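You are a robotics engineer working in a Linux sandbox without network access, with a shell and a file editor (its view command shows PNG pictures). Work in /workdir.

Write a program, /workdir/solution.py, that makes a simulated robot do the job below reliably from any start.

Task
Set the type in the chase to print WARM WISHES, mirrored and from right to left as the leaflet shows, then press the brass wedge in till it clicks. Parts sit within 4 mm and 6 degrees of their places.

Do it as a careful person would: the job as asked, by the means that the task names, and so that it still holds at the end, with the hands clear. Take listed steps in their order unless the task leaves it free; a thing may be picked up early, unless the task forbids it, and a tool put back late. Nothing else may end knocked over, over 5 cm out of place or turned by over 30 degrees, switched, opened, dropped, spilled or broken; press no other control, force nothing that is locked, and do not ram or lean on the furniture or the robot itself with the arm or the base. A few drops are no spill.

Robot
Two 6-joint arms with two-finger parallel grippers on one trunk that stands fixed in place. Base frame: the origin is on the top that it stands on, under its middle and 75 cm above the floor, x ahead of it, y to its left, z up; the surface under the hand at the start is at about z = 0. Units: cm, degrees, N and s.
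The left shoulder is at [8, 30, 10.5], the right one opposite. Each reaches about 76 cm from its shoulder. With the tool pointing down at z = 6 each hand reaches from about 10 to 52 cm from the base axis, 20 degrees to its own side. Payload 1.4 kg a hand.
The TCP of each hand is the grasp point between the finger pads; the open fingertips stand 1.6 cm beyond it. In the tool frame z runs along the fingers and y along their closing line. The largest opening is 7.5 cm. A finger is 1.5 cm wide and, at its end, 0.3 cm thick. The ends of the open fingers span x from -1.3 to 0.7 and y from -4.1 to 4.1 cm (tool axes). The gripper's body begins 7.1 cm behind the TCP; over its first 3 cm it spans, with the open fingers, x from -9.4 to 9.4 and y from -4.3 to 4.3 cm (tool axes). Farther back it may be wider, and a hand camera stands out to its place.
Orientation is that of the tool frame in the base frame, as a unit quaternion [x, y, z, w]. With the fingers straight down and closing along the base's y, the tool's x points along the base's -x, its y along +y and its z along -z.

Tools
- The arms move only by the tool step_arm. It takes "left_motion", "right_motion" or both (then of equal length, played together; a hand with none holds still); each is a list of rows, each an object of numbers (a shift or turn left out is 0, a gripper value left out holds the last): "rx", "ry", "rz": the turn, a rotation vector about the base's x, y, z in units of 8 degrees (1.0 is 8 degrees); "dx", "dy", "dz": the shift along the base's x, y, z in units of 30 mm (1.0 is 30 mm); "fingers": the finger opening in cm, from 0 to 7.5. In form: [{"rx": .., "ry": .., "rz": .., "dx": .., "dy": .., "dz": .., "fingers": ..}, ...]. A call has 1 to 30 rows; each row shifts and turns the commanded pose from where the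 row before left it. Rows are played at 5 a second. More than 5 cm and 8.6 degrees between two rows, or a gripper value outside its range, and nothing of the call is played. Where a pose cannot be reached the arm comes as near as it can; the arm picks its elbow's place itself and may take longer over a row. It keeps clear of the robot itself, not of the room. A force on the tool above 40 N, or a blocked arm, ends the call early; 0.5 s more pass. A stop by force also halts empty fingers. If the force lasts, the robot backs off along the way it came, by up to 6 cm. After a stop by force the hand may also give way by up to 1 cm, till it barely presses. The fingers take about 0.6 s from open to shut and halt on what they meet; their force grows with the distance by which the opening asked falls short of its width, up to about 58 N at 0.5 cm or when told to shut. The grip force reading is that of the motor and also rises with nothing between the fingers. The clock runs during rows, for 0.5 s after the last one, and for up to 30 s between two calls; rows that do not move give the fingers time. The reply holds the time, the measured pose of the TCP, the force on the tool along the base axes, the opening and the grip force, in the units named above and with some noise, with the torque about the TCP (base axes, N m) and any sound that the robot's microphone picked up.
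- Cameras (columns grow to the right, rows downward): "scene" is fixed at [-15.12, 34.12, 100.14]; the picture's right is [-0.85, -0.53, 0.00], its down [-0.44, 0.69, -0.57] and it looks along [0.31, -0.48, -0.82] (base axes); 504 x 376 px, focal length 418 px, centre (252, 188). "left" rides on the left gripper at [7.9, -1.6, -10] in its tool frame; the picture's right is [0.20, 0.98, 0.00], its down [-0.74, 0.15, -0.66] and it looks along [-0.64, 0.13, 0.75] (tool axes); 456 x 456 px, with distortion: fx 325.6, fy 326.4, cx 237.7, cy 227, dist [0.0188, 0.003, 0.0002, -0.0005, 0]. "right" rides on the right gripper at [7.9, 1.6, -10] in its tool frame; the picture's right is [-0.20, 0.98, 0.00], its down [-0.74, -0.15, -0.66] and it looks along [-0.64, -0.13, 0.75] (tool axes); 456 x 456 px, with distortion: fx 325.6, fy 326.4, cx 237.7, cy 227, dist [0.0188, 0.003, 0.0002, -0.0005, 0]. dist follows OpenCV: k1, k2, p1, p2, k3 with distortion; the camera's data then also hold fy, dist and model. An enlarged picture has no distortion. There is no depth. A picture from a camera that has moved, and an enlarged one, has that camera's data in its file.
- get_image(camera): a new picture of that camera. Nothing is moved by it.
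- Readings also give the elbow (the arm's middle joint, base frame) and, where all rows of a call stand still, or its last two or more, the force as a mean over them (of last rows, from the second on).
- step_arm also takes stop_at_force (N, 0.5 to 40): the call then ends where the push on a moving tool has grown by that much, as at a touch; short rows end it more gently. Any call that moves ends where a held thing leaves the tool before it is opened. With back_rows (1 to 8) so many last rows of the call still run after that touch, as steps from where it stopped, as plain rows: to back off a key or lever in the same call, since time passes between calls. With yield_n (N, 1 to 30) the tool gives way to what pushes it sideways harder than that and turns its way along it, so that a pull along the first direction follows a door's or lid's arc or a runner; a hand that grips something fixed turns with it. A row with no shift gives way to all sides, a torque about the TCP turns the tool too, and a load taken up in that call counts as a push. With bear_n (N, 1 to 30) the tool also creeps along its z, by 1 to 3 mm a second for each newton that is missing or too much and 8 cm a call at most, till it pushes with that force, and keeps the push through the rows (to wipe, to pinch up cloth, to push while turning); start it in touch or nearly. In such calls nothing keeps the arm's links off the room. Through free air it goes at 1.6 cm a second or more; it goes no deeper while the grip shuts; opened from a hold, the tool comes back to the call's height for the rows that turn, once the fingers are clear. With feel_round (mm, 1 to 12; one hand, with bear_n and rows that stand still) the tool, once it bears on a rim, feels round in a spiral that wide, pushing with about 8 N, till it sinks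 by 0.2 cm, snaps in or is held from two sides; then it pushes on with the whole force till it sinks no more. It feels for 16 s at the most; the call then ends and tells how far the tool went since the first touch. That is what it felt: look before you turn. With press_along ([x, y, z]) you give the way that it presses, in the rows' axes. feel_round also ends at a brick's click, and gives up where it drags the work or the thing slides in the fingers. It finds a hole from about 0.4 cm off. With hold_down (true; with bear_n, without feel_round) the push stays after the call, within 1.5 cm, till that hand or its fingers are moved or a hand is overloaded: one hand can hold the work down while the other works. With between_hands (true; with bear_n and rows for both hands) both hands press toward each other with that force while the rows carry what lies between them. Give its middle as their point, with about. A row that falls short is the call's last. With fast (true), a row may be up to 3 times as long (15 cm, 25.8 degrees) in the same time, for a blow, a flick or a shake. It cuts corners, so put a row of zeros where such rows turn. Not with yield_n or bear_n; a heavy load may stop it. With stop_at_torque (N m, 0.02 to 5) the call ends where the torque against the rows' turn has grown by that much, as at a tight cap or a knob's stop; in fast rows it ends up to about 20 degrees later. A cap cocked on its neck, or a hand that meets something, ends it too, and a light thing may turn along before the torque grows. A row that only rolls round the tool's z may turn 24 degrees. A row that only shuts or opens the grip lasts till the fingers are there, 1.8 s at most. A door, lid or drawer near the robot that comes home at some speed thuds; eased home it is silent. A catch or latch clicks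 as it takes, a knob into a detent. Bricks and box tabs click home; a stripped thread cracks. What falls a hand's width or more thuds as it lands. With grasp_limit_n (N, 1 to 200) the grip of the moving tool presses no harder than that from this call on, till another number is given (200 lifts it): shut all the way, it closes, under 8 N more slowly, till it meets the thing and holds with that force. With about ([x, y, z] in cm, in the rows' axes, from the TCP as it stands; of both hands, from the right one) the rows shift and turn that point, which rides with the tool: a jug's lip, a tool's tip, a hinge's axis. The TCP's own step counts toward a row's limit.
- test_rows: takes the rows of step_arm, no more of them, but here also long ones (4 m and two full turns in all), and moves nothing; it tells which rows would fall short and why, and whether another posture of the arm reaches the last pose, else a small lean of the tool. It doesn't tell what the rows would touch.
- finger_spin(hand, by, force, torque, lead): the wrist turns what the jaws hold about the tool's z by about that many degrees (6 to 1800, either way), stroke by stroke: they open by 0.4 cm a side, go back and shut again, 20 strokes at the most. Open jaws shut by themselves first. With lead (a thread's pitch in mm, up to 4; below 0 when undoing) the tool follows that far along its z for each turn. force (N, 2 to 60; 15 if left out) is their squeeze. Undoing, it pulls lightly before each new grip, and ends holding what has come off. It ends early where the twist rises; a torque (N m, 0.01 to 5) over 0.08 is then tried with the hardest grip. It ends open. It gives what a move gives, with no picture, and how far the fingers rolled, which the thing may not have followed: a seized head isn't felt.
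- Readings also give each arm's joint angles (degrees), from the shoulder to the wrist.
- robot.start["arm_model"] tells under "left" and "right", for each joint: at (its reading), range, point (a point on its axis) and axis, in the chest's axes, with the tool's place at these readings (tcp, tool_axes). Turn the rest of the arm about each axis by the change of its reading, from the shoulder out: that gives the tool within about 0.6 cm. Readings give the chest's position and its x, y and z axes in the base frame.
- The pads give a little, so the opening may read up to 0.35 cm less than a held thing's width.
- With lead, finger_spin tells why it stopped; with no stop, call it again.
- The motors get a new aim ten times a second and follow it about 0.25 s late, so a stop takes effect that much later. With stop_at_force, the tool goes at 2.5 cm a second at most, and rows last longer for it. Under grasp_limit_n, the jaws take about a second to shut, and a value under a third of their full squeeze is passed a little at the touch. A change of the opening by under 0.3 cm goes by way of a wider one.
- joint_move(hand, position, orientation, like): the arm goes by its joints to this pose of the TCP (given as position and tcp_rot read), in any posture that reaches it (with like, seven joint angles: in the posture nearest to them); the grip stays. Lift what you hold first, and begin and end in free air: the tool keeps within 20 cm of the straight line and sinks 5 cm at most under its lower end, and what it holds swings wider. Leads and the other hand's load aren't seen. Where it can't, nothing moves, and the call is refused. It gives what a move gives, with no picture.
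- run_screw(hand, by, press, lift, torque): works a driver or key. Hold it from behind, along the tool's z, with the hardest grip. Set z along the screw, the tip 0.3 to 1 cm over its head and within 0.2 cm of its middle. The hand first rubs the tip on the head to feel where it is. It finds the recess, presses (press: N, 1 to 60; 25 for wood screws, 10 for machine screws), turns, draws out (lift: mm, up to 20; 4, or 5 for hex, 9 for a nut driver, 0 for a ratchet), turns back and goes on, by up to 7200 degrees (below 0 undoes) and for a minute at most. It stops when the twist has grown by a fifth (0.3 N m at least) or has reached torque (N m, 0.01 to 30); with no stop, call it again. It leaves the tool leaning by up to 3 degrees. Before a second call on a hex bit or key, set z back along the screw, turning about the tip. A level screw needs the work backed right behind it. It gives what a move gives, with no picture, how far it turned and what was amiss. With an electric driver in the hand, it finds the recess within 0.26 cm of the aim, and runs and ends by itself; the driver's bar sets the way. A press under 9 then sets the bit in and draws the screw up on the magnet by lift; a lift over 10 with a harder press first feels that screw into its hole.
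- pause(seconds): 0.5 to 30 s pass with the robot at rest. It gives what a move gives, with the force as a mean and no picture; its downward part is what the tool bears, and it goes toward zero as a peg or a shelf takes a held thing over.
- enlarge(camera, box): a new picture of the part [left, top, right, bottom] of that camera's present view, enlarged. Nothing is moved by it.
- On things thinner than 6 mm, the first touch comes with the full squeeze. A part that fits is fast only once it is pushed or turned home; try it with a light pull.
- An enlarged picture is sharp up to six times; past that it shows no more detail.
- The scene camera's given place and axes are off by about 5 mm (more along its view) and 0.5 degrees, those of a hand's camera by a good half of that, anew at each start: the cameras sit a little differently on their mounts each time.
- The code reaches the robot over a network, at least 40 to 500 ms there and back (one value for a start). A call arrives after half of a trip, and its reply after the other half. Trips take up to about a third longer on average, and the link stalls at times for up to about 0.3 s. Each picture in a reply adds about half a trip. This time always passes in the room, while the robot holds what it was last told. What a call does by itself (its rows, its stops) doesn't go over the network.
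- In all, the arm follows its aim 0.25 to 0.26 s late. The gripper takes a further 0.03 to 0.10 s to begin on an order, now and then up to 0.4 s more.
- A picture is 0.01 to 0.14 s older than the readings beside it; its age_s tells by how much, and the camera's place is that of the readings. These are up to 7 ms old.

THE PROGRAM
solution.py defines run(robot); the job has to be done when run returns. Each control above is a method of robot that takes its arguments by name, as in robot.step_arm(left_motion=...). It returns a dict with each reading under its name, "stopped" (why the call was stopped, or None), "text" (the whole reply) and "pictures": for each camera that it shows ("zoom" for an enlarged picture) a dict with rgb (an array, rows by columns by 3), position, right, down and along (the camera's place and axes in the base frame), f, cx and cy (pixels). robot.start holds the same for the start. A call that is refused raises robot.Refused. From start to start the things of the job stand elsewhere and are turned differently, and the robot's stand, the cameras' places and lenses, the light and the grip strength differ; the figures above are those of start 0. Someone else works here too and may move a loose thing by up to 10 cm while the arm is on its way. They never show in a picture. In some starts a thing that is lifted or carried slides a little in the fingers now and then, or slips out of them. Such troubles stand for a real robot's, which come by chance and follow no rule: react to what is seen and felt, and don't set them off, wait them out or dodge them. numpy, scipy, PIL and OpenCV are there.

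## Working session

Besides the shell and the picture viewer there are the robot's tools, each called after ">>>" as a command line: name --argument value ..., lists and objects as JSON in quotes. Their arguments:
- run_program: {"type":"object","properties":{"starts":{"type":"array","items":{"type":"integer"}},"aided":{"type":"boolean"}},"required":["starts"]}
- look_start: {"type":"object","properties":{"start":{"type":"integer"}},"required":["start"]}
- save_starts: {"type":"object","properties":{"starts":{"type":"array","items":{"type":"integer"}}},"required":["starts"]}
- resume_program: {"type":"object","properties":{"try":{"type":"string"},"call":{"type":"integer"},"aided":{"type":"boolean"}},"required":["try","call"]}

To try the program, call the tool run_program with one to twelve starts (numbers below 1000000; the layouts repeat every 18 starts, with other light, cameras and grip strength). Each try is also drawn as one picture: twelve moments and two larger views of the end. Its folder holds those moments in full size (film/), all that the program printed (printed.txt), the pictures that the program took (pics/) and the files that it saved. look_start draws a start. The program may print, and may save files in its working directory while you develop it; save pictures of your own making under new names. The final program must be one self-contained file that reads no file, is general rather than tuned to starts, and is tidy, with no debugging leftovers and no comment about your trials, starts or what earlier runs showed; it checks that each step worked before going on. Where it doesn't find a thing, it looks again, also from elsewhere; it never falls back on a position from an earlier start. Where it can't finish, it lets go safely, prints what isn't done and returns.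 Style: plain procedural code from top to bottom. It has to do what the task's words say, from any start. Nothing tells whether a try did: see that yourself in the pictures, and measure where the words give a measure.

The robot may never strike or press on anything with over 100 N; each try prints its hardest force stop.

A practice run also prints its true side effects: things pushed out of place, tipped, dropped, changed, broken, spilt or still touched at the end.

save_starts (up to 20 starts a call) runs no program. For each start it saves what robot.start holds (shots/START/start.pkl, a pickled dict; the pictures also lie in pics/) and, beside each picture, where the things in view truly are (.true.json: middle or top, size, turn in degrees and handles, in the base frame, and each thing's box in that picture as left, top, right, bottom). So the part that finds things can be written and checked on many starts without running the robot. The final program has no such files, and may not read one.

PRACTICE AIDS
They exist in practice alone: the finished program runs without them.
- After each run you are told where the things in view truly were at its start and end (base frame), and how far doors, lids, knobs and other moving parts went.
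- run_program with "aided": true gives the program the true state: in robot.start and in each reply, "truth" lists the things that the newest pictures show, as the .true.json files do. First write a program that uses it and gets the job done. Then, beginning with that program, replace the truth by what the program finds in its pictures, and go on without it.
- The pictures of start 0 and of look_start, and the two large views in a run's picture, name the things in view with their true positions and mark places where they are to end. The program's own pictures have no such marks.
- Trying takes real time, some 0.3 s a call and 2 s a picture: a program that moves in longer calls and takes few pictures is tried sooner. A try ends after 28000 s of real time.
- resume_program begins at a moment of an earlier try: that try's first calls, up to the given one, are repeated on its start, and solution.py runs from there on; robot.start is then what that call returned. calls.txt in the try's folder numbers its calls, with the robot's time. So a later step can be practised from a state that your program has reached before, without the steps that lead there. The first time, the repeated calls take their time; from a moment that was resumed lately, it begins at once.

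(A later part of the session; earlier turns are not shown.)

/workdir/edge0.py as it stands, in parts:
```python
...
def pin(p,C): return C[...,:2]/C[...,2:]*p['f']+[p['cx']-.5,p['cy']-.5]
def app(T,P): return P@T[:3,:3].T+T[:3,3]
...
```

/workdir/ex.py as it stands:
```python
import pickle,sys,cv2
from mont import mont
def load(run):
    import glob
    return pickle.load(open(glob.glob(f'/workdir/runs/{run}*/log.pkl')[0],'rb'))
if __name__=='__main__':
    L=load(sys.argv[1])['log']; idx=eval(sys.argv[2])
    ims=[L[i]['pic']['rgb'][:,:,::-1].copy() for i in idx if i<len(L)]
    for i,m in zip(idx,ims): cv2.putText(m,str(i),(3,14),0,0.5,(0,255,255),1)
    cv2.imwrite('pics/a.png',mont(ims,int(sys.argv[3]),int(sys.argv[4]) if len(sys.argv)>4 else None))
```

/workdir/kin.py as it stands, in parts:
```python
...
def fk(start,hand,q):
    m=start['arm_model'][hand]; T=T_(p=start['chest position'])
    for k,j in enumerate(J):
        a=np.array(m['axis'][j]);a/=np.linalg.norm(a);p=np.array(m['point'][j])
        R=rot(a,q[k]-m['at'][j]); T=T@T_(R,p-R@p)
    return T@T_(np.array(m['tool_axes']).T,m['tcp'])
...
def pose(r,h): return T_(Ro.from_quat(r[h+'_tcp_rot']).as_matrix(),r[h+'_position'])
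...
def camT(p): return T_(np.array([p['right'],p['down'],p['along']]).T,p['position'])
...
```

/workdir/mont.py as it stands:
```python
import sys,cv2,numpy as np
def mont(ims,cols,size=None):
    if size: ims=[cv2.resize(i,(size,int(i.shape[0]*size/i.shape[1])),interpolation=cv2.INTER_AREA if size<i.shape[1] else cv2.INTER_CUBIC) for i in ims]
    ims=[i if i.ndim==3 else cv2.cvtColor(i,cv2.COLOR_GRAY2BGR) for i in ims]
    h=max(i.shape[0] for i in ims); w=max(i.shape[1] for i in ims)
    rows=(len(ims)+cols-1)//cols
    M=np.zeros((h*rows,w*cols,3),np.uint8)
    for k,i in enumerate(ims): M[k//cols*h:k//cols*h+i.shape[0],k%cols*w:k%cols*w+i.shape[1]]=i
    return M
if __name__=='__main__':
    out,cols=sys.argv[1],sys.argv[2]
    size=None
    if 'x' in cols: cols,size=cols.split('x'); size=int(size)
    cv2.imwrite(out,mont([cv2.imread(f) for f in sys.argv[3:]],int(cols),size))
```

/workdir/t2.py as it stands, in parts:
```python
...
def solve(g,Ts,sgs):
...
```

View /workdir/pics/a.png

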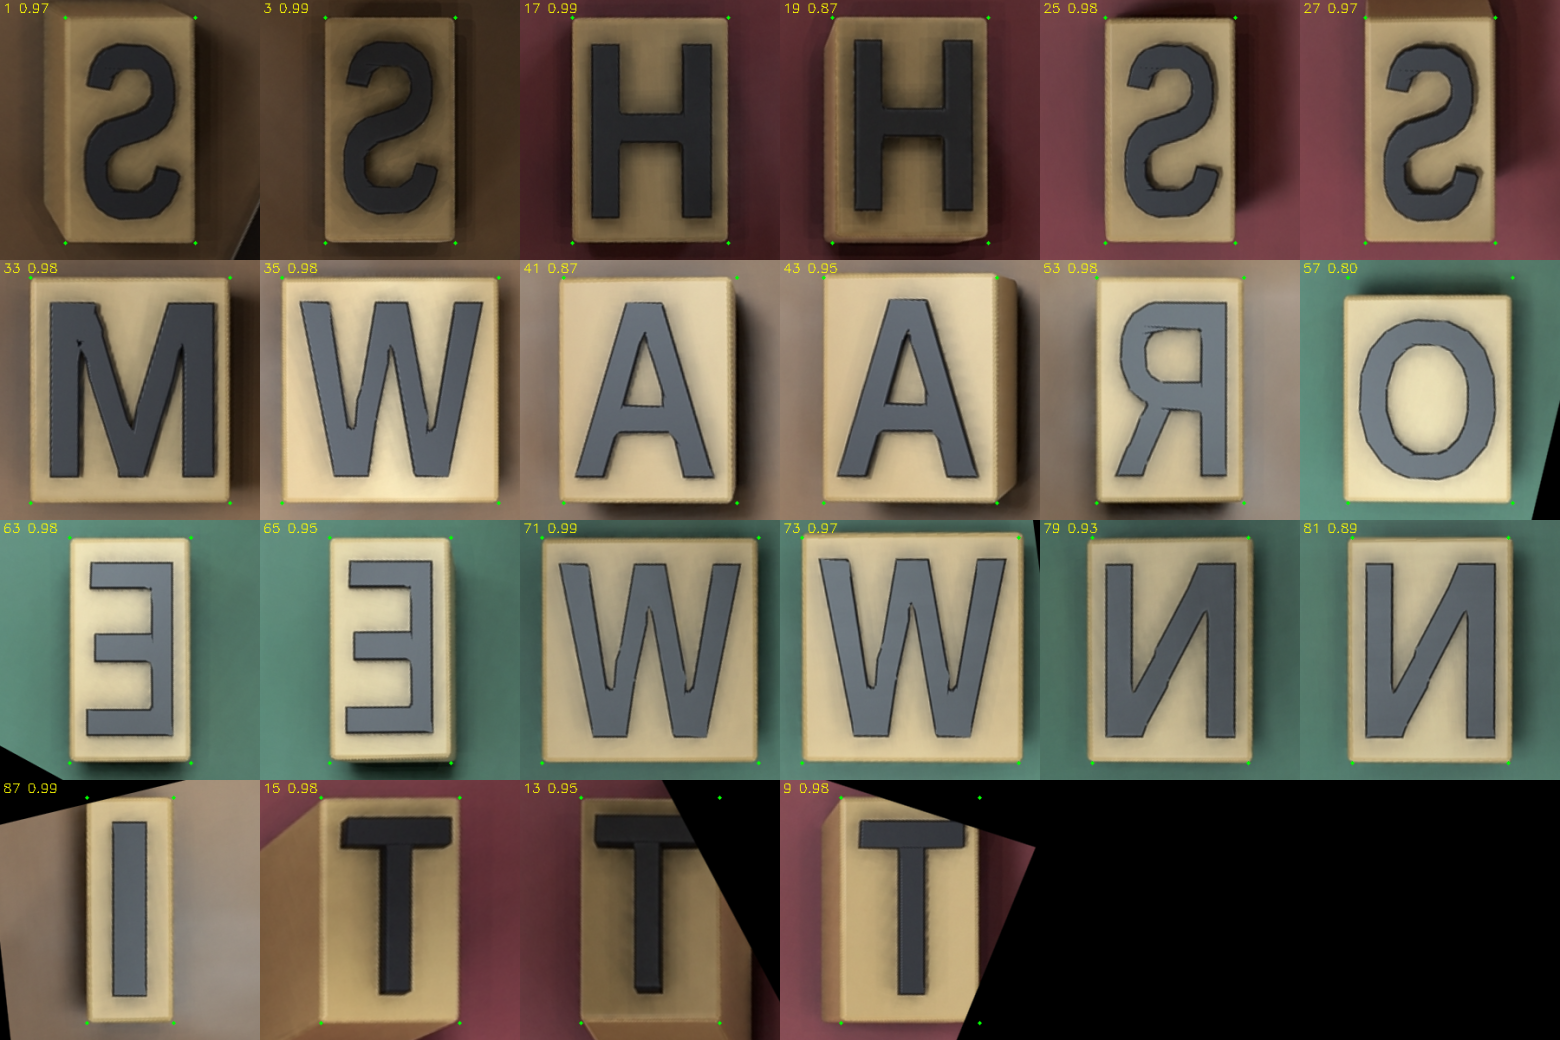

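```bash
cd /workdir; cat > t5.py <<'E'
from edge0 import *
from ex import load
from mont import mont
D_=load('007');L=D_['log']; out=pickle.load(open('t4.pkl','rb'))
err=[]
for k,l in enumerate(L[::2]):
    h=l['cam'];q=np.array(l['read'][h+'_joint angles'])[J]; F=fk(D_['start'],h,q); T=pose(l['read'],h)
    M=np.linalg.inv(T)@camT(l['pic'])
    err.append(np.r_[F[:3,3]-T[:3,3],Ro.from_matrix(F[:3,:3]@T[:3,:3].T).as_rotvec(degrees=True),M[:3,3]])
err=np.array(err);print(np.abs(err[:,:6]).max(0),err[8:20,6:].mean(0),err[8:20,6:].std(0))
ims=[]
for n,i in dict(S=3,H=17,M=33,W=35,A=41,R=53,O=57,E=63,N=79,I=87,T=9).items():
    p=L[i]['pic'];T=out[i];k=200; X,Y=np.meshgrid((np.arange(600)-299.5)/k,(299.5-np.arange(600))/k)
    im=cv2.remap(p['rgb'][:,:,::-1],pin(p,app(T,np.dstack([X,Y,0*X+2.1]))).astype(np.float32),None,cv2.INTER_CUBIC)
    R=cv2.GaussianBlur(im[...,2].astype(np.float32),(0,0),1.5); cl=cv2.morphologyEx(R,cv2.MORPH_CLOSE,cv2.getStructuringElement(2,(131,131)))
    w=dict(W=2.5,A=2.0,R=1.7,M=2.3,I=1.0,S=1.5,H=1.8,E=1.4,O=1.9,N=1.8,T=1.6)[n]
    m=((R<0.62*cl)&(abs(X)<w/2-.08)&(abs(Y)<1.2)).astype(np.uint8)
    nn,lab,st,_=cv2.connectedComponentsWithStats(m); b=1+st[1:,4].argmax(); m=(lab==b).astype(np.uint8)
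    x0,y0,ww,hh=st[b,:4]; cs,_=cv2.findContours(m,cv2.RETR_CCOMP,cv2.CHAIN_APPROX_NONE)
    sc=1 if n!='O' else 2.04/(hh/k)
    o=[]
    for c in cs:
        if cv2.contourArea(c)<300: continue
        a=cv2.approxPolyDP(c,4.5 if n in 'SOR' else 8,True); cv2.polylines(im,[a],True,(0,255,0),1)
        a=(a[:,0]-[x0+ww/2-.5,y0+hh/2-.5])/k*[1,-1]*sc; o.append(' '.join('%d,%d'%tuple(np.rint(v*100)) for v in a))
    print(n,ww/k*sc,hh/k,(x0+ww/2-300)/k,(y0+hh/2-300)/k,o); ims.append(im)
cv2.imwrite('pics/a.png',mont(ims,6,230))
E
python3 t5.py
```

```text
[0.04 0.06 0.07 0.15 0.17 0.15] [  7.89   1.63 -10.02] [0.04 0.04 0.03]
S 1.105 2.015 0.0125 -0.0275 ['-20,100 -32,94 -44,82 -52,50 -28,46 -20,62 -13,68 6,69 18,62 20,56 17,52 22,51 22,42 18,36 -17,22 -40,5 -50,-7 -55,-30 -55,-58 -46,-81 -30,-96 -16,-100 19,-99 30,-94 46,-78 55,-48 36,-38 28,-41 18,-58 -10,-59 -21,-48 -21,-34 -14,-20 16,-10 40,8 48,30 50,60 44,76 26,95 16,99']
H 1.445 2.035 0.0325 0.0175 ['68,101 33,100 32,24 18,20 -36,22 -38,100 -71,100 -70,-100 -38,-100 -38,-24 -13,-14 12,-14 28,-20 32,-30 34,-99 68,-100 72,-72']
M 1.945 2.03 0.0425 0.0 ['-96,101 -95,73 -94,85 -72,99 -46,93 -30,34 -49,16 -62,47 -66,17 -72,16 -94,30 -96,43 -96,-100 -59,-99 -56,31 -17,-101 16,-99 55,29 56,-99 93,-100 96,98 40,100 33,74 38,89 48,98 76,98 90,88 90,33 60,15 57,53 44,22 27,44 24,40 28,59 -2,-31 -34,62 -39,98']
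W 2.12 2.03 0.015 -0.01 ['-105,101 -66,-101 -26,-100 0,38 29,-101 65,-101 106,100 72,99 45,-44 19,100 -19,99 -45,-42 -70,98']
A 1.615 2.04 -0.0575 0.01 ['-22,101 -80,-99 -44,-101 -30,-55 4,-49 30,-52 44,-100 80,-101 21,99', '0,54 18,4 18,-17 -19,-14', '0,100 18,99 27,62 16,97']
R 1.295 2.035 0.0125 -0.0025 ['-27,100 -46,87 -57,62 -59,32 -49,0 -30,-16 -30,-20 -64,-100 -32,-100 0,-26 19,-25 33,-29 34,-100 64,-100 64,100', '-20,64 -2,69 28,68 32,66 32,10 -12,8 -24,18 -28,24 -28,49']
O 1.7337265415549599 1.865 -0.0275 0.1075 ['-16,101 -54,85 -73,63 -85,31 -86,-20 -77,-54 -54,-84 -25,-100 15,-102 50,-88 75,-58 86,-16 85,28 73,63 53,86 27,100', '-15,68 14,68 28,61 43,41 48,27 50,-5 45,-33 36,-50 24,-62 13,-67 -15,-66 -30,-58 -41,-43 -49,-16 -50,16 -41,45 -24,63']
E 1.015 2.03 -0.0025 -0.005 ['-44,101 -45,69 24,66 24,20 -40,18 -38,-15 22,-17 24,-65 -50,-69 -50,-99 48,-100 50,100']
N 1.515 2.03 0.0075 0.005 ['75,101 31,100 -42,-46 -44,99 -75,99 -74,-100 -32,-100 40,43 41,-100 74,-100', '-70,-24 -71,-68', '-48,-10 -46,-51 -61,-19 -58,-14 -51,-21']
I 0.415 2.03 -0.0075 -0.01 ['-18,101 -20,-100 20,-101 20,100']
T 1.25 2.05 0.03 -0.04 ['46,102 -61,97 -62,67 -18,64 -16,-102 12,-102 18,-93 17,62 61,70 60,95 48,95']
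```

```bash
cd /workdir; mkdir -p src; cat > src/a_head.py <<'E'
"""Set WARM * WISHES in the type chase, mirrored from the START end, and press the wedge home.

Lengths are in cm, angles in degrees unless a name says otherwise. A pose is a 4 x 4 matrix.
A block's frame has its origin under its middle, x to the right of its mirrored glyph and y to the
glyph's top. The chase's frame has its origin under its middle, x toward START and y like a set block.
"""
import cv2
import numpy as np
from scipy.spatial.transform import Rotation

HANDS = ("right", "left")
LINE = "WARM*WISHES"
WEDGE = "wedge"
X, Y, Z = np.eye(3)

# Blocks: widths, and the glyphs' outlines (holes after a slash) in tenths of a mm.
WIDTH = {"W": 2.5, "A": 2.0, "R": 1.7, "M": 2.3, "*": 2.2, "I": 1.0, "S": 1.5, "H": 1.8, "E": 1.4,
         "O": 2.1, "N": 1.9, "T": 1.6, WEDGE: 1.4}
DEPTH, BODY, FACE, WEDGE_TOP = 2.6, 2.15, 2.3, 3.2
GLYPHS = {
    "W": "-105 100 -66 -100 -26 -100 0 50 27 -100 66 -100 105 100 73 100 46 -50 19 100 -19 100 -45 -50 -72 100",
    "A": "-21 100 -80 -100 -45 -100 -30 -48 30 -48 45 -100 80 -100 21 100 / 0 62 23 -17 -23 -17",
    "R": "-25 100 -46 87 -58 62 -58 28 -48 2 -27 -14 -64 -100 -31 -100 2 -23 34 -23 34 -100 64 -100 64 100"
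         " / -15 69 34 69 34 8 -12 8 -28 22 -28 55",
    "M": "-95 100 -95 -100 -62 -100 -62 55 -17 -100 17 -100 62 55 62 -100 95 -100 95 100 43 100 0 -45 -43 100",
    "I": "-19 100 -19 -100 19 -100 19 100",
    "S": "-20 100 -44 82 -52 50 -27 45 -20 62 -10 69 8 69 20 60 23 44 16 30 -17 18 -40 3 -53 -25 -55 -55"
         " -46 -82 -22 -100 20 -100 46 -79 55 -47 29 -38 22 -58 8 -68 -12 -67 -25 -52 -25 -32 -14 -17"
         " 16 -7 40 8 50 35 49 62 40 85 18 100",
    "H": "-69 100 -69 -100 -37 -100 -37 -13 37 -13 37 -100 69 -100 69 100 37 100 37 19 -37 19 -37 100",
    "E": "-45 100 -45 69 24 69 24 19 -40 19 -40 -13 24 -13 24 -69 -50 -69 -50 -100 50 -100 50 100",
    "O": "-22 100 -65 72 -85 22 -85 -22 -65 -72 -22 -100 22 -100 65 -72 85 -22 85 22 65 72 22 100"
         " / -15 69 15 69 43 46 53 0 43 -46 15 -69 -15 -69 -43 -46 -53 0 -43 46",
    "N": "75 100 31 100 -43 -48 -43 100 -75 100 -75 -100 -32 -100 43 48 43 -100 75 -100",
    "T": "-60 100 -60 68 -16 68 -16 -100 16 -100 16 68 60 68 60 100",
}

# The chase: half sizes of plate, rails and channel, and the heights of the channel's floor and the rails.
PLATE, RAILS, CHANNEL = (12.85, 4.0), (12.35, 2.36), (11.15, 1.36)
FLOOR, RAIL_TOP = 0.9, 1.8

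# The gripper as balls in the tool frame: x, y (for a finger, outward from its pad), z and radius.
FINGER_BALLS = np.array([
    [0.45, 0.15, 1.35, 0.27], [-0.1, 0.15, 1.35, 0.27], [0.35, 0.2, 0.7, 0.38], [-0.5, 0.2, 0.7, 0.38],
    [0.25, 0.3, -0.2, 0.5], [-1.0, 0.3, -0.2, 0.5], [0.1, 0.5, -1.6, 0.7], [-1.9, 0.5, -1.6, 0.7],
    [-0.1, 0.9, -3.6, 1.0], [-3.5, 0.9, -3.3, 1.0], [-0.3, 1.3, -6.0, 1.4], [-5.6, 1.3, -5.3, 1.3],
    [-8.3, 1.3, -6.2, 1.4]])
PALM_BALLS = np.array([
    [-0.6, -3.4, -7.5, 1.5], [-0.6, 3.4, -7.5, 1.5], [-8.2, -3.4, -7.5, 1.5], [-8.2, 3.4, -7.5, 1.5],
    [-7.6, 0, -9.5, 2.3], [-4.4, 0, -11.5, 3.2], [-4.4, 0, -16.4, 3.6]])
TIP = 1.6
CRUISE = 5.0


class Stuck(Exception):
    """The job cannot go on."""


# ---------------------------------------------------------------- poses

def frame(turn=None, place=(0, 0, 0)):
    turn = np.eye(3) if turn is None else np.asarray(turn)
    pose = np.zeros(turn.shape[:-2] + (4, 4))
    pose[..., :3, :3], pose[..., :3, 3], pose[..., 3, 3] = turn, place, 1
    return pose


def shift(x=0.0, y=0.0, z=0.0):
    return frame(None, (x, y, z))


def spin(axis, degrees):
    """The turn about a unit axis through the origin; degrees may be an array."""
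    angle = np.radians(degrees)[..., None, None]
    cross = np.cross(np.eye(3), axis)
    return frame(np.eye(3) + np.sin(angle) * cross + (1 - np.cos(angle)) * (cross @ cross))


def inverse(pose):
    return np.linalg.inv(pose)


def carry(pose, points):
    return np.asarray(points) @ np.swapaxes(pose[..., :3, :3], -1, -2) + (
        pose[..., None, :3, 3] if pose.ndim > 2 else pose[:3, 3])


def unit(vectors):
    return vectors / (np.linalg.norm(vectors, axis=-1, keepdims=True) + 1e-12)


def difference(goal, pose):
    """The shift and the rotation vector, in the base's axes, that take pose to goal."""
    turn = Rotation.from_matrix(goal[:3, :3] @ pose[:3, :3].T).as_rotvec(degrees=True)
    return np.r_[goal[:3, 3] - pose[:3, 3], turn]


def offset(step):
    return frame(Rotation.from_rotvec(step[3:], degrees=True).as_matrix(), step[:3])


def raised(pose, height):
    return shift(z=height) @ pose


def heading(pose):
    return np.degrees(np.arctan2(pose[1, 0], pose[0, 0]))


def tilt(pose):
    return np.degrees(np.arccos(np.clip(pose[2, 2], -1, 1)))


def pointing_down(place, yaw=0.0, lean=0.0):
    """A tool pose. At yaw 0 the camera is on the robot's side; a positive lean tips the hand toward it."""
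    return shift(*place) @ spin(Z, yaw) @ spin(Y, 180.0 - lean)


E
cat > src/b_arm.py <<'E'
# ---------------------------------------------------------------- the arms

def arm_from(start, hand):
    """An arm's joints and its outline as balls, both in the posture of the start."""
    model, chest = start["arm_model"][hand], np.array(start["chest position"])
    used = [j for j, (low, high) in enumerate(model["range"]) if high > low]
    points, axes = np.array(model["point"])[used] + chest, unit(np.array(model["axis"])[used])
    tool = frame(np.array(model["tool_axes"]).T, model["tcp"] + chest)
    tool[:3, :3] = Rotation.from_matrix(tool[:3, :3]).as_matrix()
    wrist = carry(tool, PALM_BALLS[-1, :3])
    motor = wrist + 6.4 * unit(points[4] - wrist)
    balls = [(0, points[0] * [1, 1, 0] + 3 * Z, 4.2), (0, points[1], 4.2)]
    balls += [(1, points[1] + t * (points[2] - points[1]), r) for t, r in ((.25, 3.6), (.5, 3.6), (.75, 4), (1, 5.5))]
    balls += [(2, points[2] + t * (points[3] - points[2]), 4.5) for t in (.25, .5, .75, 1)]
    balls += [(3, motor, 4.4), (3, (motor + points[3]) / 2, 4.0)]
    lens = carry(inverse(tool), start["pictures"][hand]["position"])
    palm = np.vstack([PALM_BALLS, np.r_[lens + [0.8, 0, -0.9], 1.8], np.r_[lens * [0.5, 0.7, 1.1], 1.2]])
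    return {"used": used, "at": np.array(model["at"])[used], "range": np.array(model["range"])[used],
            "points": points, "axes": axes, "tool": tool, "balls": balls, "palm": palm,
            "slack": np.zeros(6), "mount": np.eye(4), "sightings": [], "held": None}


def links(arm, joints):
    """How far each link has moved from the posture of the start."""
    moved, chain = np.eye(4), []
    for j in range(6):
        turn = spin(arm["axes"][j], joints[..., j] - arm["at"][j])
        turn[..., :3, 3] = arm["points"][j] - turn[..., :3, :3] @ arm["points"][j]
        moved = moved @ turn
        chain.append(moved)
    return chain


def tool_at(arm, joints):
    return links(arm, joints)[5] @ arm["tool"]


def joints_for(arm, poses):
    """The joint angles for tool poses, and how many degrees they stay inside their ranges (-1: no reach)."""
    poses = np.asarray(poses).reshape(-1, 4, 4)
    on_roll = arm["points"][5] + np.outer([0, 15], arm["axes"][5])
    goal = carry(poses @ inverse(arm["tool"]), on_roll)
    reach, rest = goal[:, 0] - arm["points"][0], on_roll[0] - arm["points"][0]
    joints = np.tile(arm["at"], (len(poses), 1))
    swing = np.arctan2(reach[:, 1], reach[:, 0]) - np.arctan2(rest[1], rest[0])
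    joints[:, 0] += np.degrees(swing) * arm["axes"][0, 2]
    for _ in range(16):
        chain = links(arm, joints)
        here = carry(chain[4], on_roll)
        miss = (goal - here).reshape(-1, 6, 1)
        lever = np.stack([np.cross((chain[j][:, :3, :3] @ arm["axes"][j])[:, None],
                                   here - carry(chain[j], arm["points"][j:j + 1])).reshape(-1, 6)
                          for j in range(5)], axis=1)
        step = np.degrees(np.linalg.solve(lever @ lever.swapaxes(1, 2) + 0.3 * np.eye(5), lever @ miss)[..., 0])
        joints[:, :5] += step / np.maximum(1, np.abs(step).max(1, keepdims=True) / 20)
    tools = tool_at(arm, joints)
    along = np.sign(arm["axes"][5] @ arm["tool"][:3, 2])
    roll = np.arctan2((poses[:, :3, 0] * tools[:, :3, 1]).sum(1), (poses[:, :3, 0] * tools[:, :3, 0]).sum(1))
    joints[:, 5] = (joints[:, 5] + along * np.degrees(roll) + 180) % 360 - 180
    read = joints - arm["slack"]
    spare = np.minimum(read - arm["range"][:, 0], arm["range"][:, 1] - read).min(1)
    return joints, np.where(np.abs(miss).max((1, 2)) < 0.03, spare, -1.0)


def read_pose(job, hand):
    now = job["now"]
    return frame(Rotation.from_quat(now[hand + "_tcp_rot"]).as_matrix(), now[hand + "_position"])


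def read_joints(job, hand):
    return np.array(job["now"][hand + "_joint angles"])[job[hand]["used"]]


def true_joints(job, hand):
    return read_joints(job, hand) + job[hand]["slack"]


def correction(arm, joints):
    """What takes the tool's pose as read at these joint readings to its true pose."""
    return tool_at(arm, joints + arm["slack"]) @ inverse(tool_at(arm, joints))


def true_pose(job, hand):
    return correction(job[hand], read_joints(job, hand)) @ read_pose(job, hand)


def opening(job, hand):
    return job["now"][hand + "_gripper_width"]


# ---------------------------------------------------------------- room to move

def outline(arm, joints, width, load=None):
    """Centres and radii of the balls that cover an arm, its fingers and, as the last ones, its load."""
    chain = links(arm, np.atleast_2d(joints))
    fingers = [(FINGER_BALLS + [0, width / 2, 0, 0]) * [1, side, 1, 1] for side in (1, -1)]
    hand = np.vstack([arm["palm"]] + fingers + ([] if load is None else [np.r_[load[:3, 3] + 1.3 * load[:3, 2], 1.6]]))
    centres = [carry(chain[link], centre[None]) for link, centre, _ in arm["balls"]]
    centres.append(carry(chain[5] @ arm["tool"], hand[:, :3]))
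    return np.concatenate(centres, axis=1), np.r_[[ball[2] for ball in arm["balls"]], hand[:, 3]]


def gap_between(centres, radii, others, other_radii):
    squares = ((centres ** 2).sum(-1)[..., None] + (others ** 2).sum(-1)[..., None, :]
               - 2 * centres @ np.swapaxes(others, -1, -2))
    return (np.sqrt(np.maximum(squares, 0)) - radii[:, None] - other_radii).min((-1, -2))


def room_gap(job, hand, joints, width, load=None, other_arm=True):
    """The least distance from the arm to walls, leaflets, the mast, the other arm and its own foot."""
    centres, radii = outline(job[hand], joints, width, load)
    far, far_radii = centres[:, 6:], radii[6:]
    gaps = [gap_between(centres[:, 10:], radii[10:], centres[:, :5], radii[:5])]
    mast = np.hypot(centres[..., 0], centres[..., 1]) - np.interp(centres[..., 2] - radii, [4, 12], [5.2, 2.8])
    gaps.append((mast - radii).min(1))
    other = HANDS[hand == "right"]
    balls, other_radii = outline(job[other], true_joints(job, other), opening(job, other))
    count = len(other_radii) if other_arm else 3
    gaps.append(gap_between(centres, radii, balls[0, :count], other_radii[:count]) - 0.5)
    for normal, distance in job["walls"]:
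        gaps.append((distance - centres[:, 4:, :2] @ normal - radii[4:]).min(1))
    for board in job["boards"]:
        local = carry(inverse(board["pose"]), far)
        front = -local[..., 0] * np.cos(np.radians(BOARD_LEAN)) + local[..., 2] * np.sin(np.radians(BOARD_LEAN))
        outside = np.stack([front, np.abs(local[..., 1]) - board["half"], local[..., 2] - BOARD_HEIGHT], axis=-1)
        gaps.append((np.linalg.norm(np.maximum(outside, 0), axis=-1) - far_radii).min(1))
    return np.min(gaps, axis=0)


def table_gap(job, hand, joints, width, boxes, ground=0.0):
    """The least distance from the hand to the ground and to boxes, given as (pose, low corner, high corner)."""
    centres, radii = outline(job[hand], joints, width)
    centres, radii = centres[:, 10:], radii[10:]
    gaps = [(centres[..., 2] - ground - radii).min(1)]
    for pose, low, high in boxes:
        local = carry(inverse(pose), centres)
        gaps.append((np.linalg.norm(local - np.clip(local, low, high), axis=-1) - radii).min(1))
    return np.min(gaps, axis=0)


def cruise_gap(job, hand, joints):
    """Like room_gap for the hand as it is now, which must also stay above all that lies on the table."""
    held, width = job[hand]["held"], opening(job, hand)
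    load = None if held is None else held["in_hand"]
    centres, radii = outline(job[hand], joints, width, load)
    above = (centres[:, 6:, 2] - radii[6:]).min(1) - CRUISE + 1.5
    return np.minimum(room_gap(job, hand, joints, width, load), above)


def between(start, goal, degrees):
    return np.linspace(start, goal, int(np.abs(goal - start).max() / degrees) + 2)


def plan_way(job, hand, goal):
    """Joint postures that lead from the present one to goal with room to spare, or None."""
    arm, start = job[hand], true_joints(job, hand)
    ends = cruise_gap(job, hand, np.array([start, goal]))

    def free(*stations):
        way = np.vstack([between(a, b, 3) for a, b in zip(stations, stations[1:])])
        gone, left = (np.abs(way - end).max(1) for end in (start, goal))
        needed = np.minimum(1.5, np.minimum(ends[0] - 0.2 + 0.04 * gone, ends[1] - 0.2 + 0.04 * left))
        return (cruise_gap(job, hand, way) >= needed).all()

    if free(start, goal):
        return [start, goal]
    chance = np.random.default_rng(0)
    for spread in (8, 16, 30, 45):
        vias = start + (goal - start) * np.sort(chance.random((150, 2, 1)), axis=1)
        vias += (chance.normal(size=(150, 1, 6)) + 0.5 * chance.normal(size=(150, 2, 6))) * spread * 0.8
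        vias = np.clip(vias, arm["range"][:, 0] + arm["slack"] + 4, arm["range"][:, 1] + arm["slack"] - 4)
        vias[..., 4] = np.clip(vias[..., 4], 40, 140)
        vias = vias[(cruise_gap(job, hand, vias.reshape(-1, 6)).reshape(-1, 2) > 1.5).all(1)]
        detour = sum(np.linalg.norm(b - a, axis=-1) for a, b in
                     ((start, vias[:, 0]), (vias[:, 0], vias[:, 1]), (vias[:, 1], goal)))
        for first, second in vias[np.argsort(detour)][:60]:
            if free(start, first, second, goal):
                return [start, first, second, goal]
    return None


# ---------------------------------------------------------------- moving

def play(job, hand, steps, fingers=None, **options):
    """Run steps (shift in cm, turn in degrees) as rows. Returns whether the robot stopped them."""
    names = ("dx", "dy", "dz", "rx", "ry", "rz")
    rows = [dict(zip(names, (np.asarray(step) / [3, 3, 3, 8, 8, 8]).tolist())) for step in steps]
    if fingers is not None:
        rows[0]["fingers"] = float(fingers)
    for first in range(0, len(rows), 30):
        job["now"] = job["robot"].step_arm(**{hand + "_motion": rows[first:first + 30]}, **options)
        if job["now"]["stopped"]:
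            return True
    return False


def set_fingers(job, hand, width, **options):
    play(job, hand, np.zeros((3, 6)), width, **options)


def move(job, hand, goal, pace=1.5, **options):
    """Go straight to a true pose, by at most pace cm a row. Returns whether the robot stopped it."""
    arm = job[hand]
    joints, spare = joints_for(arm, goal)
    read = joints[0] - arm["slack"] if spare[0] > -1 else read_joints(job, hand)
    step = difference(inverse(correction(arm, read)) @ goal, read_pose(job, hand))
    count = int(max(np.linalg.norm(step[:3]) / pace, np.linalg.norm(step[3:]) / 5)) + 1
    return play(job, hand, [step / count] * count, **options)


def is_at(job, hand, goal, cm, degrees):
    miss = difference(goal, true_pose(job, hand))
    return np.linalg.norm(miss[:3]) < cm and np.linalg.norm(miss[3:]) < degrees


def settle(job, hand, goal, cm=0.3, degrees=2.0, tries=3):
    """Correct the pose until the readings agree with goal."""
    for _ in range(tries):
        if is_at(job, hand, goal, cm, degrees) or move(job, hand, goal):
            break
    return is_at(job, hand, goal, cm, degrees)


def travel(job, hand, goal, fingers=None):
    """Take the hand through free air to a true pose. Returns whether it got there."""
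    arm = job[hand]
    joints, spare = joints_for(arm, goal)
    way = plan_way(job, hand, joints[0]) if spare[0] > 0 else None
    if way is None:
        return False
    postures = np.vstack([between(a, b, 0.7) for a, b in zip(way, way[1:])])
    poses = tool_at(arm, postures - arm["slack"])
    steps, last = [], read_pose(job, hand)
    for index, pose in enumerate(poses):
        step = difference(pose, last)
        ease = min(1.0, 0.35 + 0.05 * min(index, len(poses) - index))
        if np.linalg.norm(step[:3]) > 2.6 * ease or np.linalg.norm(step[3:]) > 6 * ease or index == len(poses) - 1:
            steps.append(step)
            last = pose
    return not play(job, hand, steps, fingers) and (is_at(job, hand, goal, 0.6, 3) or
                                                    is_at(job, hand, goal, 3, 10) and settle(job, hand, goal, 0.6, 3))


E
cat > src/dev.py <<'E'


# ======== development only
import pickle, time, traceback
np.set_printoptions(precision=2, suppress=True, linewidth=200)
LOG = []
class Spy:
    def __init__(s, r): s.r = r; s.start = r.start; s.Refused = r.Refused; s.n = 0; s.last = r.start
    def __getattr__(s, name):
        def call(**k):
            out = getattr(s.r, name)(**k); s.n += 1
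            if 'clock' in out and 'right_position' in out: s.last = out
            LOG.append(dict(n=s.n, call=name, args=k, out=out, read={a: b for a, b in s.last.items() if a != 'pictures'}))
            if out.get('stopped') or 'reach' in out['text'] or 'sound' in out['text'] or 'short' in out['text']:
                print('   #', s.n, name, out.get('stopped'), [l for l in out['text'].split('\n') if any(w in l for w in ('reach', 'sound', 'short'))])
            return out
        return call
def dump(robot, **k): pickle.dump(dict(start=robot.start, log=LOG, **k), open('log.pkl', 'wb'))
E
cat > prog.py <<'E'
BOARD_LEAN, BOARD_HEIGHT = 15, 30
def run(robot):
    robot=Spy(robot); t0=time.time()
    job={'robot':robot,'now':robot.start,'walls':[(np.array([0,-1.]),66)],'boards':[{'pose':shift(48,-20),'half':22}]}
    for h in HANDS: job[h]=arm_from(robot.start,h)
    tr=robot.start['truth']; tr=tr['things'] if isinstance(tr,dict) else tr; tr={t['name']:t for t in tr}
    def pic(h,box):
        return robot.enlarge(camera=h,box=[int(b) for b in box])['pictures']['zoom']
    h='right'
    print(robot.test_rows(right_motion=[{'dx':-9,'dz':-3}])['text'])
    print(robot.test_rows(right_motion=[{'dx':-11,'dy':9,'dz':-3}]))
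    print(robot.test_rows(right_motion=[{'dx':-2}]))
    for name in ('snowflake block','brass wedge'):
        c=np.array(tr[name]['centre']); yaw=tr[name]['yaw']
        for y,lean,off in [(y,-14,0) for y in (0,60,120,-60)]+[(yaw+a,l,o) for a in (0,90,180,270,45,135) for l,o in ((0,9),(30,22))]:
            T=pointing_down([0,0,0],y,lean); fw=-T[:3,0]*[1,1,0]
            T[:3,3]=np.r_[c[:2],20 if lean<20 else 13]-T[:3,:3]@[7.9,1.6,-10]-unit(fw)*off
            q,sp=joints_for(job[h],T); g=cruise_gap(job,h,q)
            if sp[0]<3 or g[0]<1: continue
            ok=travel(job,h,T); print(name,y,lean,ok,q,g,difference(T,read_pose(job,h)),time.time()-t0)
            p=pic(h,[0,0,456,456]); C=(c-p['position'])@np.array([p['right'],p['down'],p['along']]).T; u=C[:2]/C[2]*p['f']+[p['cx'],p['cy']]
            pic(h,np.clip(np.r_[u-65,u+65],0,456)); LOG[-1]['tag']=(name,c,yaw)
    dump(robot)
E
cat src/a_head.py src/b_arm.py src/dev.py prog.py > solution.py
```

```text
(no output)
```

>>> run_program --starts '[0,9]' --aided true

```text
start 0: the program ran to its end; ended at 59 s after 40 calls; force stops 0; side effects: none; picture: runs/008_start0/film.png
truly, at the start (base frame, cm): type chase middle [26.5, -24.7, 0.9], turned -90.0 degrees; letter w block middle [27.0, 6.3, 1.6], turned -135.0 degrees; letter a block middle [10.8, -54.7, 1.2], turned 125.0 degrees; letter r block middle [53.7, 7.8, 1.2], turned -31.0 degrees; letter m block middle [46.8, -57.0, 1.2], turned -127.0 degrees; snowflake block middle [11.0, -11.4, 1.2], turned -83.0 degrees; letter w block middle [5.4, -48.6, 1.2], turned -167.0 degrees; letter i block middle [33.7, -11.4, 1.2], turned -154.0 degrees; letter s block middle [36.1, -28.1, 1.4], turned 129.0 degrees; letter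 h block middle [14.7, -23.5, 1.2], turned -175.0 degrees; letter e block middle [11.4, 4.8, 1.2], turned 168.0 degrees; letter s block middle [42.0, -38.5, 1.2], turned -62.0 degrees; brass wedge middle [41.6, -10.9, 1.6], turned -18.0 degrees; round album tag middle [44.5, 24.0, 1.8], turned -86.0 degrees; snowflake stud middle [32.8, 29.5, 0.4], turned -90.0 degrees; printed proof card middle [38.4, -22.2, 0.1], turned -93.0 degrees
truly, at the end (base frame, cm): type chase middle [26.5, -24.7, 0.9], turned -90.0 degrees; letter w block middle [27.0, 6.3, 1.6], turned -135.0 degrees; letter a block middle [10.8, -54.7, 1.2], turned 125.0 degrees; letter r block middle [53.7, 7.8, 1.2], turned -31.0 degrees; snowflake block middle [11.0, -11.4, 1.2], turned -83.0 degrees; letter w block middle [5.4, -48.6, 1.2], turned -167.0 degrees; letter i block middle [33.7, -11.4, 1.2], turned -154.0 degrees; letter s block middle [36.1, -28.1, 1.4], turned 129.0 degrees; letter h block middle [14.7, -23.5, 1.2], turned -175.0 degrees; letter e block middle [11.4, 4.8, 1.2], turned 168.0 degrees; letter s block middle [42.0, -38.5, 1.2], turned -62.0 degrees; brass wedge middle [41.6, -10.9, 1.6], turned -18.0 degrees; round album tag middle [44.5, 24.0, 1.8], turned -86.0 degrees; snowflake stud middle [32.8, 29.5, 0.4], turned -90.0 degrees; teal album cover middle [44.5, 39.5, 2.3], turned -91.0 degrees; paper leaf spray middle [31.0, 22.5, 1.1], turned -90.0 degrees
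175.0, 'tilt': 0, 'foot_top_z': [0.0, 2.3]}, {'name': 'letter e block', 'centre': [11.4, 4.8, 1.2], 'size': [1.4, 2.6, 2.3], 'yaw': 168.0, 'tilt': 0, 'foot_top_z': [0.0, 2.3]}, {'name': 'letter s block', 'centre': [42.0, -38.5, 1.2], 'size': [1.5, 2.6, 2.3], 'yaw': -62.0, 'tilt': 0, 'foot_top_z': [0.0, 2.3]}, {'name': 'brass wedge', 'centre': [41.6, -10.9, 1.6], 'size': [1.4, 2.6, 3.2], 'yaw': -18.0, 'tilt': 0, 'foot_top_z': [0.0, 3.2]}, {'name': 'round album tag', 'centre': [44.5, 24.0, 1.8], 'size': [9.2, 9.2, 0.8], 'yaw': -86.0, 'tilt': 0, 'foot_top_z': [1.4, 2.2]}, {'name': 'snowflake stud', 'centre': [32.8, 29.5, 0.4], 'size': [2.0, 2.0, 0.8], 'yaw': -90.0, 'tilt': 0, 'foot_top_z': [0.0, 0.9]}, {'name': 'printed proof card', 'centre': [38.4, -22.2, 0.1], 'size': [13.0, 6.0, 0.2], 'yaw': -93.0, 'tilt': 0, 'foot_top_z': [0.0, 0.2]}], 'pictures': {}}
snowflake block 0 -14 True [[ 42.53   0.1  117.83  72.48  80.59  41.67]] [3.28] [-0.16  0.11 -0.05  0.36 -0.01  0.07] 2.4024977684020996
snowflake block 60 -14 True [[65.98 16.35 99.31 78.26 88.56  5.79]] [3.28] [ 0.34 -0.09  0.06 -0.25 -0.2   0.19] 6.130155086517334
snowflake block 7.0 0 True [[ 64.07 -17.16 124.8   72.36  90.    57.06]] [4.88] [-0.09 -0.12 -0.09  0.13 -0.22 -0.91] 9.422448635101318
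snowflake block 97.0 0 True [[ 74.32  -9.07 118.64  70.43  90.   -22.69]] [3.96] [ 0.06  0.18  0.09  0.09 -0.08  1.09] 13.167467832565308
snowflake block 187.0 0 True [[  85.54  -16.04  124.01   72.02   90.   -101.46]] [1.69] [-0.19 -0.24 -0.07 -0.46 -0.03  0.  ] 17.26650905609131
snowflake block -38.0 0 True [[ 66.64 -23.49 128.83  74.66  90.   104.63]] [1.75] [ 0.07  0.06  0.   -0.54  0.55 -0.91] 24.07761287689209
snowflake block 52.0 0 True [[ 67.69 -11.48 120.59  70.88  90.    15.68]] [4.88] [ 0.03  0.33  0.01  0.26 -0.    0.56] 27.993810653686523
brass wedge 120 -14 True [[ 46.3   40.23  63.15  80.62 103.43 -73.23]] [3.28] [ 0.11 -0.36 -0.06 -0.65 -0.23 -0.07] 31.673712491989136
brass wedge -18.0 30 True [[ 46.27   4.46 110.2   51.27 116.77  60.9 ]] [3.13] [ 0.   -0.03  0.21  0.38 -0.75 -0.71] 36.59249305725098
brass wedge 72.0 30 True [[  8.15   9.36 104.67  51.7   63.33 -60.46]] [3.13] [ 0.02  0.07 -0.11 -0.17 -0.17  0.65] 40.745206117630005
brass wedge 27.0 30 True [[ 25.36 -10.1  125.76  34.35  89.18  -1.43]] [3.13] [-0.22  0.12 -0.   -0.19 -0.23 -0.25] 44.25701832771301
brass wedge 117.0 0 True [[ 32.65  34.78  64.82  80.4   90.   -84.35]] [2.73] [ 0.05  0.12 -0.09 -0.41 -0.02  0.5 ] 48.03125476837158

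start 9: the program ran to its end; ended at 46 s after 34 calls; force stops 0; side effects: none; picture: runs/008_start9/film.png
truly, at the start (base frame, cm): type chase middle [30.5, -22.2, 0.9], turned -87.0 degrees; letter w block middle [43.6, 4.3, 1.2], turned -120.0 degrees; letter a block middle [18.9, -25.0, 1.2], turned 136.0 degrees; letter r block middle [44.1, -17.9, 1.2], turned -115.0 degrees; letter m block middle [44.5, -31.8, 1.3], turned 149.0 degrees; snowflake block middle [31.1, 4.0, 1.6], turned 151.0 degrees; letter w block middle [14.8, -47.7, 1.2], turned -3.0 degrees; letter s block middle [13.7, -27.6, 1.2], turned 83.0 degrees; letter h block middle [14.2, -55.2, 1.2], turned 103.0 degrees; letter e block middle [11.9, -7.6, 1.2], turned 3.0 degrees; letter s block middle [40.4, -33.4, 1.4], turned 176.0 degrees; brass wedge middle [38.7, -13.1, 1.6], turned 118.0 degrees; printed proof card middle [40.5, -30.2, 0.1], turned -90.0 degrees; round album tag middle [44.5, 24.0, 1.8], turned -86.0 degrees; snowflake stud middle [32.8, 29.5, 0.4], turned -90.0 degrees; teal album cover middle [44.5, 39.5, 2.3], turned -91.0 degrees
truly, at the end (base frame, cm): type chase middle [30.5, -22.2, 0.9], turned -87.0 degrees; letter w block middle [43.6, 4.3, 1.2], turned -120.0 degrees; letter a block middle [18.9, -25.0, 1.2], turned 136.0 degrees; letter r block middle [44.1, -17.9, 1.2], turned -115.0 degrees; letter m block middle [44.5, -31.8, 1.3], turned 149.0 degrees; snowflake block middle [31.1, 4.0, 1.6], turned 151.0 degrees; letter s block middle [13.7, -27.6, 1.2], turned 83.0 degrees; letter e block middle [11.9, -7.6, 1.2], turned 3.0 degrees; letter s block middle [40.4, -33.4, 1.4], turned 176.0 degrees; brass wedge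 middle [38.7, -13.1, 1.6], turned 118.0 degrees; round album tag middle [44.5, 24.0, 1.8], turned -86.0 degrees; snowflake stud middle [32.8, 29.5, 0.4], turned -90.0 degrees; teal album cover middle [44.5, 39.5, 2.3], turned -91.0 degrees; paper leaf spray middle [31.0, 22.5, 1.1], turned -90.0 degrees; yellow word plate middle [31.0, 36.0, 0.4], turned -88.0 degrees; leaf rest middle [31.0, 22.5, 0.4], turned -90.0 degrees
e': [1.5, 2.6, 2.3], 'yaw': 83.0, 'tilt': 0, 'foot_top_z': [0.0, 2.3]}, {'name': 'letter h block', 'centre': [14.2, -55.2, 1.2], 'size': [1.8, 2.6, 2.3], 'yaw': 103.0, 'tilt': 0, 'foot_top_z': [0.0, 2.3]}, {'name': 'letter e block', 'centre': [11.9, -7.6, 1.2], 'size': [1.4, 2.6, 2.3], 'yaw': 3.0, 'tilt': 0, 'foot_top_z': [0.0, 2.3]}, {'name': 'letter s block', 'centre': [40.4, -33.4, 1.4], 'size': [1.5, 2.6, 2.3], 'yaw': 176.0, 'tilt': 0, 'foot_top_z': [0.2, 2.5]}, {'name': 'brass wedge', 'centre': [38.7, -13.1, 1.6], 'size': [1.4, 2.6, 3.2], 'yaw': 118.0, 'tilt': 0, 'foot_top_z': [0.0, 3.2]}, {'name': 'printed proof card', 'centre': [40.5, -30.2, 0.1], 'size': [13.0, 6.0, 0.2], 'yaw': -90.0, 'tilt': 0, 'foot_top_z': [0.0, 0.2]}, {'name': 'round album tag', 'centre': [44.5, 24.0, 1.8], 'size': [9.2, 9.2, 0.8], 'yaw': -86.0, 'tilt': 0, 'foot_top_z': [1.4, 2.2]}, {'name': 'snowflake stud', 'centre': [32.8, 29.5, 0.4], 'size': [2.0, 2.0, 0.8], 'yaw': -90.0, 'tilt': 0, 'foot_top_z': [0.0, 0.9]}, {'name': 'teal album cover', 'centre': [44.5, 39.5, 2.3], 'size': [12.5, 11.5, 1.7], 'yaw': -91.0, 'tilt': 0, 'foot_top_z': [1.4, 3.1]}], 'pictures': {}}
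snowflake block -60 -14 True [[35.15 22.77 90.15 65.8  76.06 95.32]] [3.28] [-0.17  0.22 -0.19  0.19  0.36 -0.03] 2.618065595626831
snowflake block 151.0 0 True [[ 58.14  38.67  58.51  82.82  90.   -92.85]] [4.88] [ 0.08 -0.07  0.22 -0.16  0.28  0.32] 9.066546440124512
snowflake block 331.0 0 True [[48.72 32.14 69.01 78.85 90.   77.72]] [4.88] [ 0.23 -0.24  0.05  0.08 -0.14 -0.76] 14.356300830841064
snowflake block 331.0 30 True [[ 73.84  34.75  68.97  83.59 119.17 104.76]] [3.13] [-0.13  0.13 -0.24 -0.9  -0.17  0.52] 17.01294994354248
snowflake block 421.0 30 True [[ 46.44  -4.53 120.84  34.48  82.78 -12.67]] [3.13] [ 0.04 -0.06  0.15 -0.03  0.12  0.03] 20.54062056541443
brass wedge 120 -14 True [[ 47.12  30.94  78.13  75.13 103.37 -72.38]] [3.28] [-0.03  0.02 -0.   -0.57 -0.53  0.07] 23.861876964569092
brass wedge 118.0 0 True [[ 32.27  25.32  79.26  75.42  90.   -85.73]] [4.88] [0.11 0.04 0.21 0.53 0.22 0.01] 26.223821878433228
brass wedge 298.0 0 True [[21.94 18.16 89.19 72.65 90.   83.94]] [4.88] [-0.18 -0.17 -0.18  0.39 -0.24 -0.56] 30.954459190368652
brass wedge 388.0 0 True [[25.09 29.35 73.3  77.36 90.   -2.9 ]] [2.38] [-0.01  0.13 -0.13 -0.17  0.19  0.71] 35.607813596725464
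brass wedge 388.0 30 True [[ 22.74 -18.34 131.84  36.6   87.38  -4.55]] [3.13] [ 0.03 -0.04  0.03  0.55 -0.47 -0.41] 38.09053897857666
```

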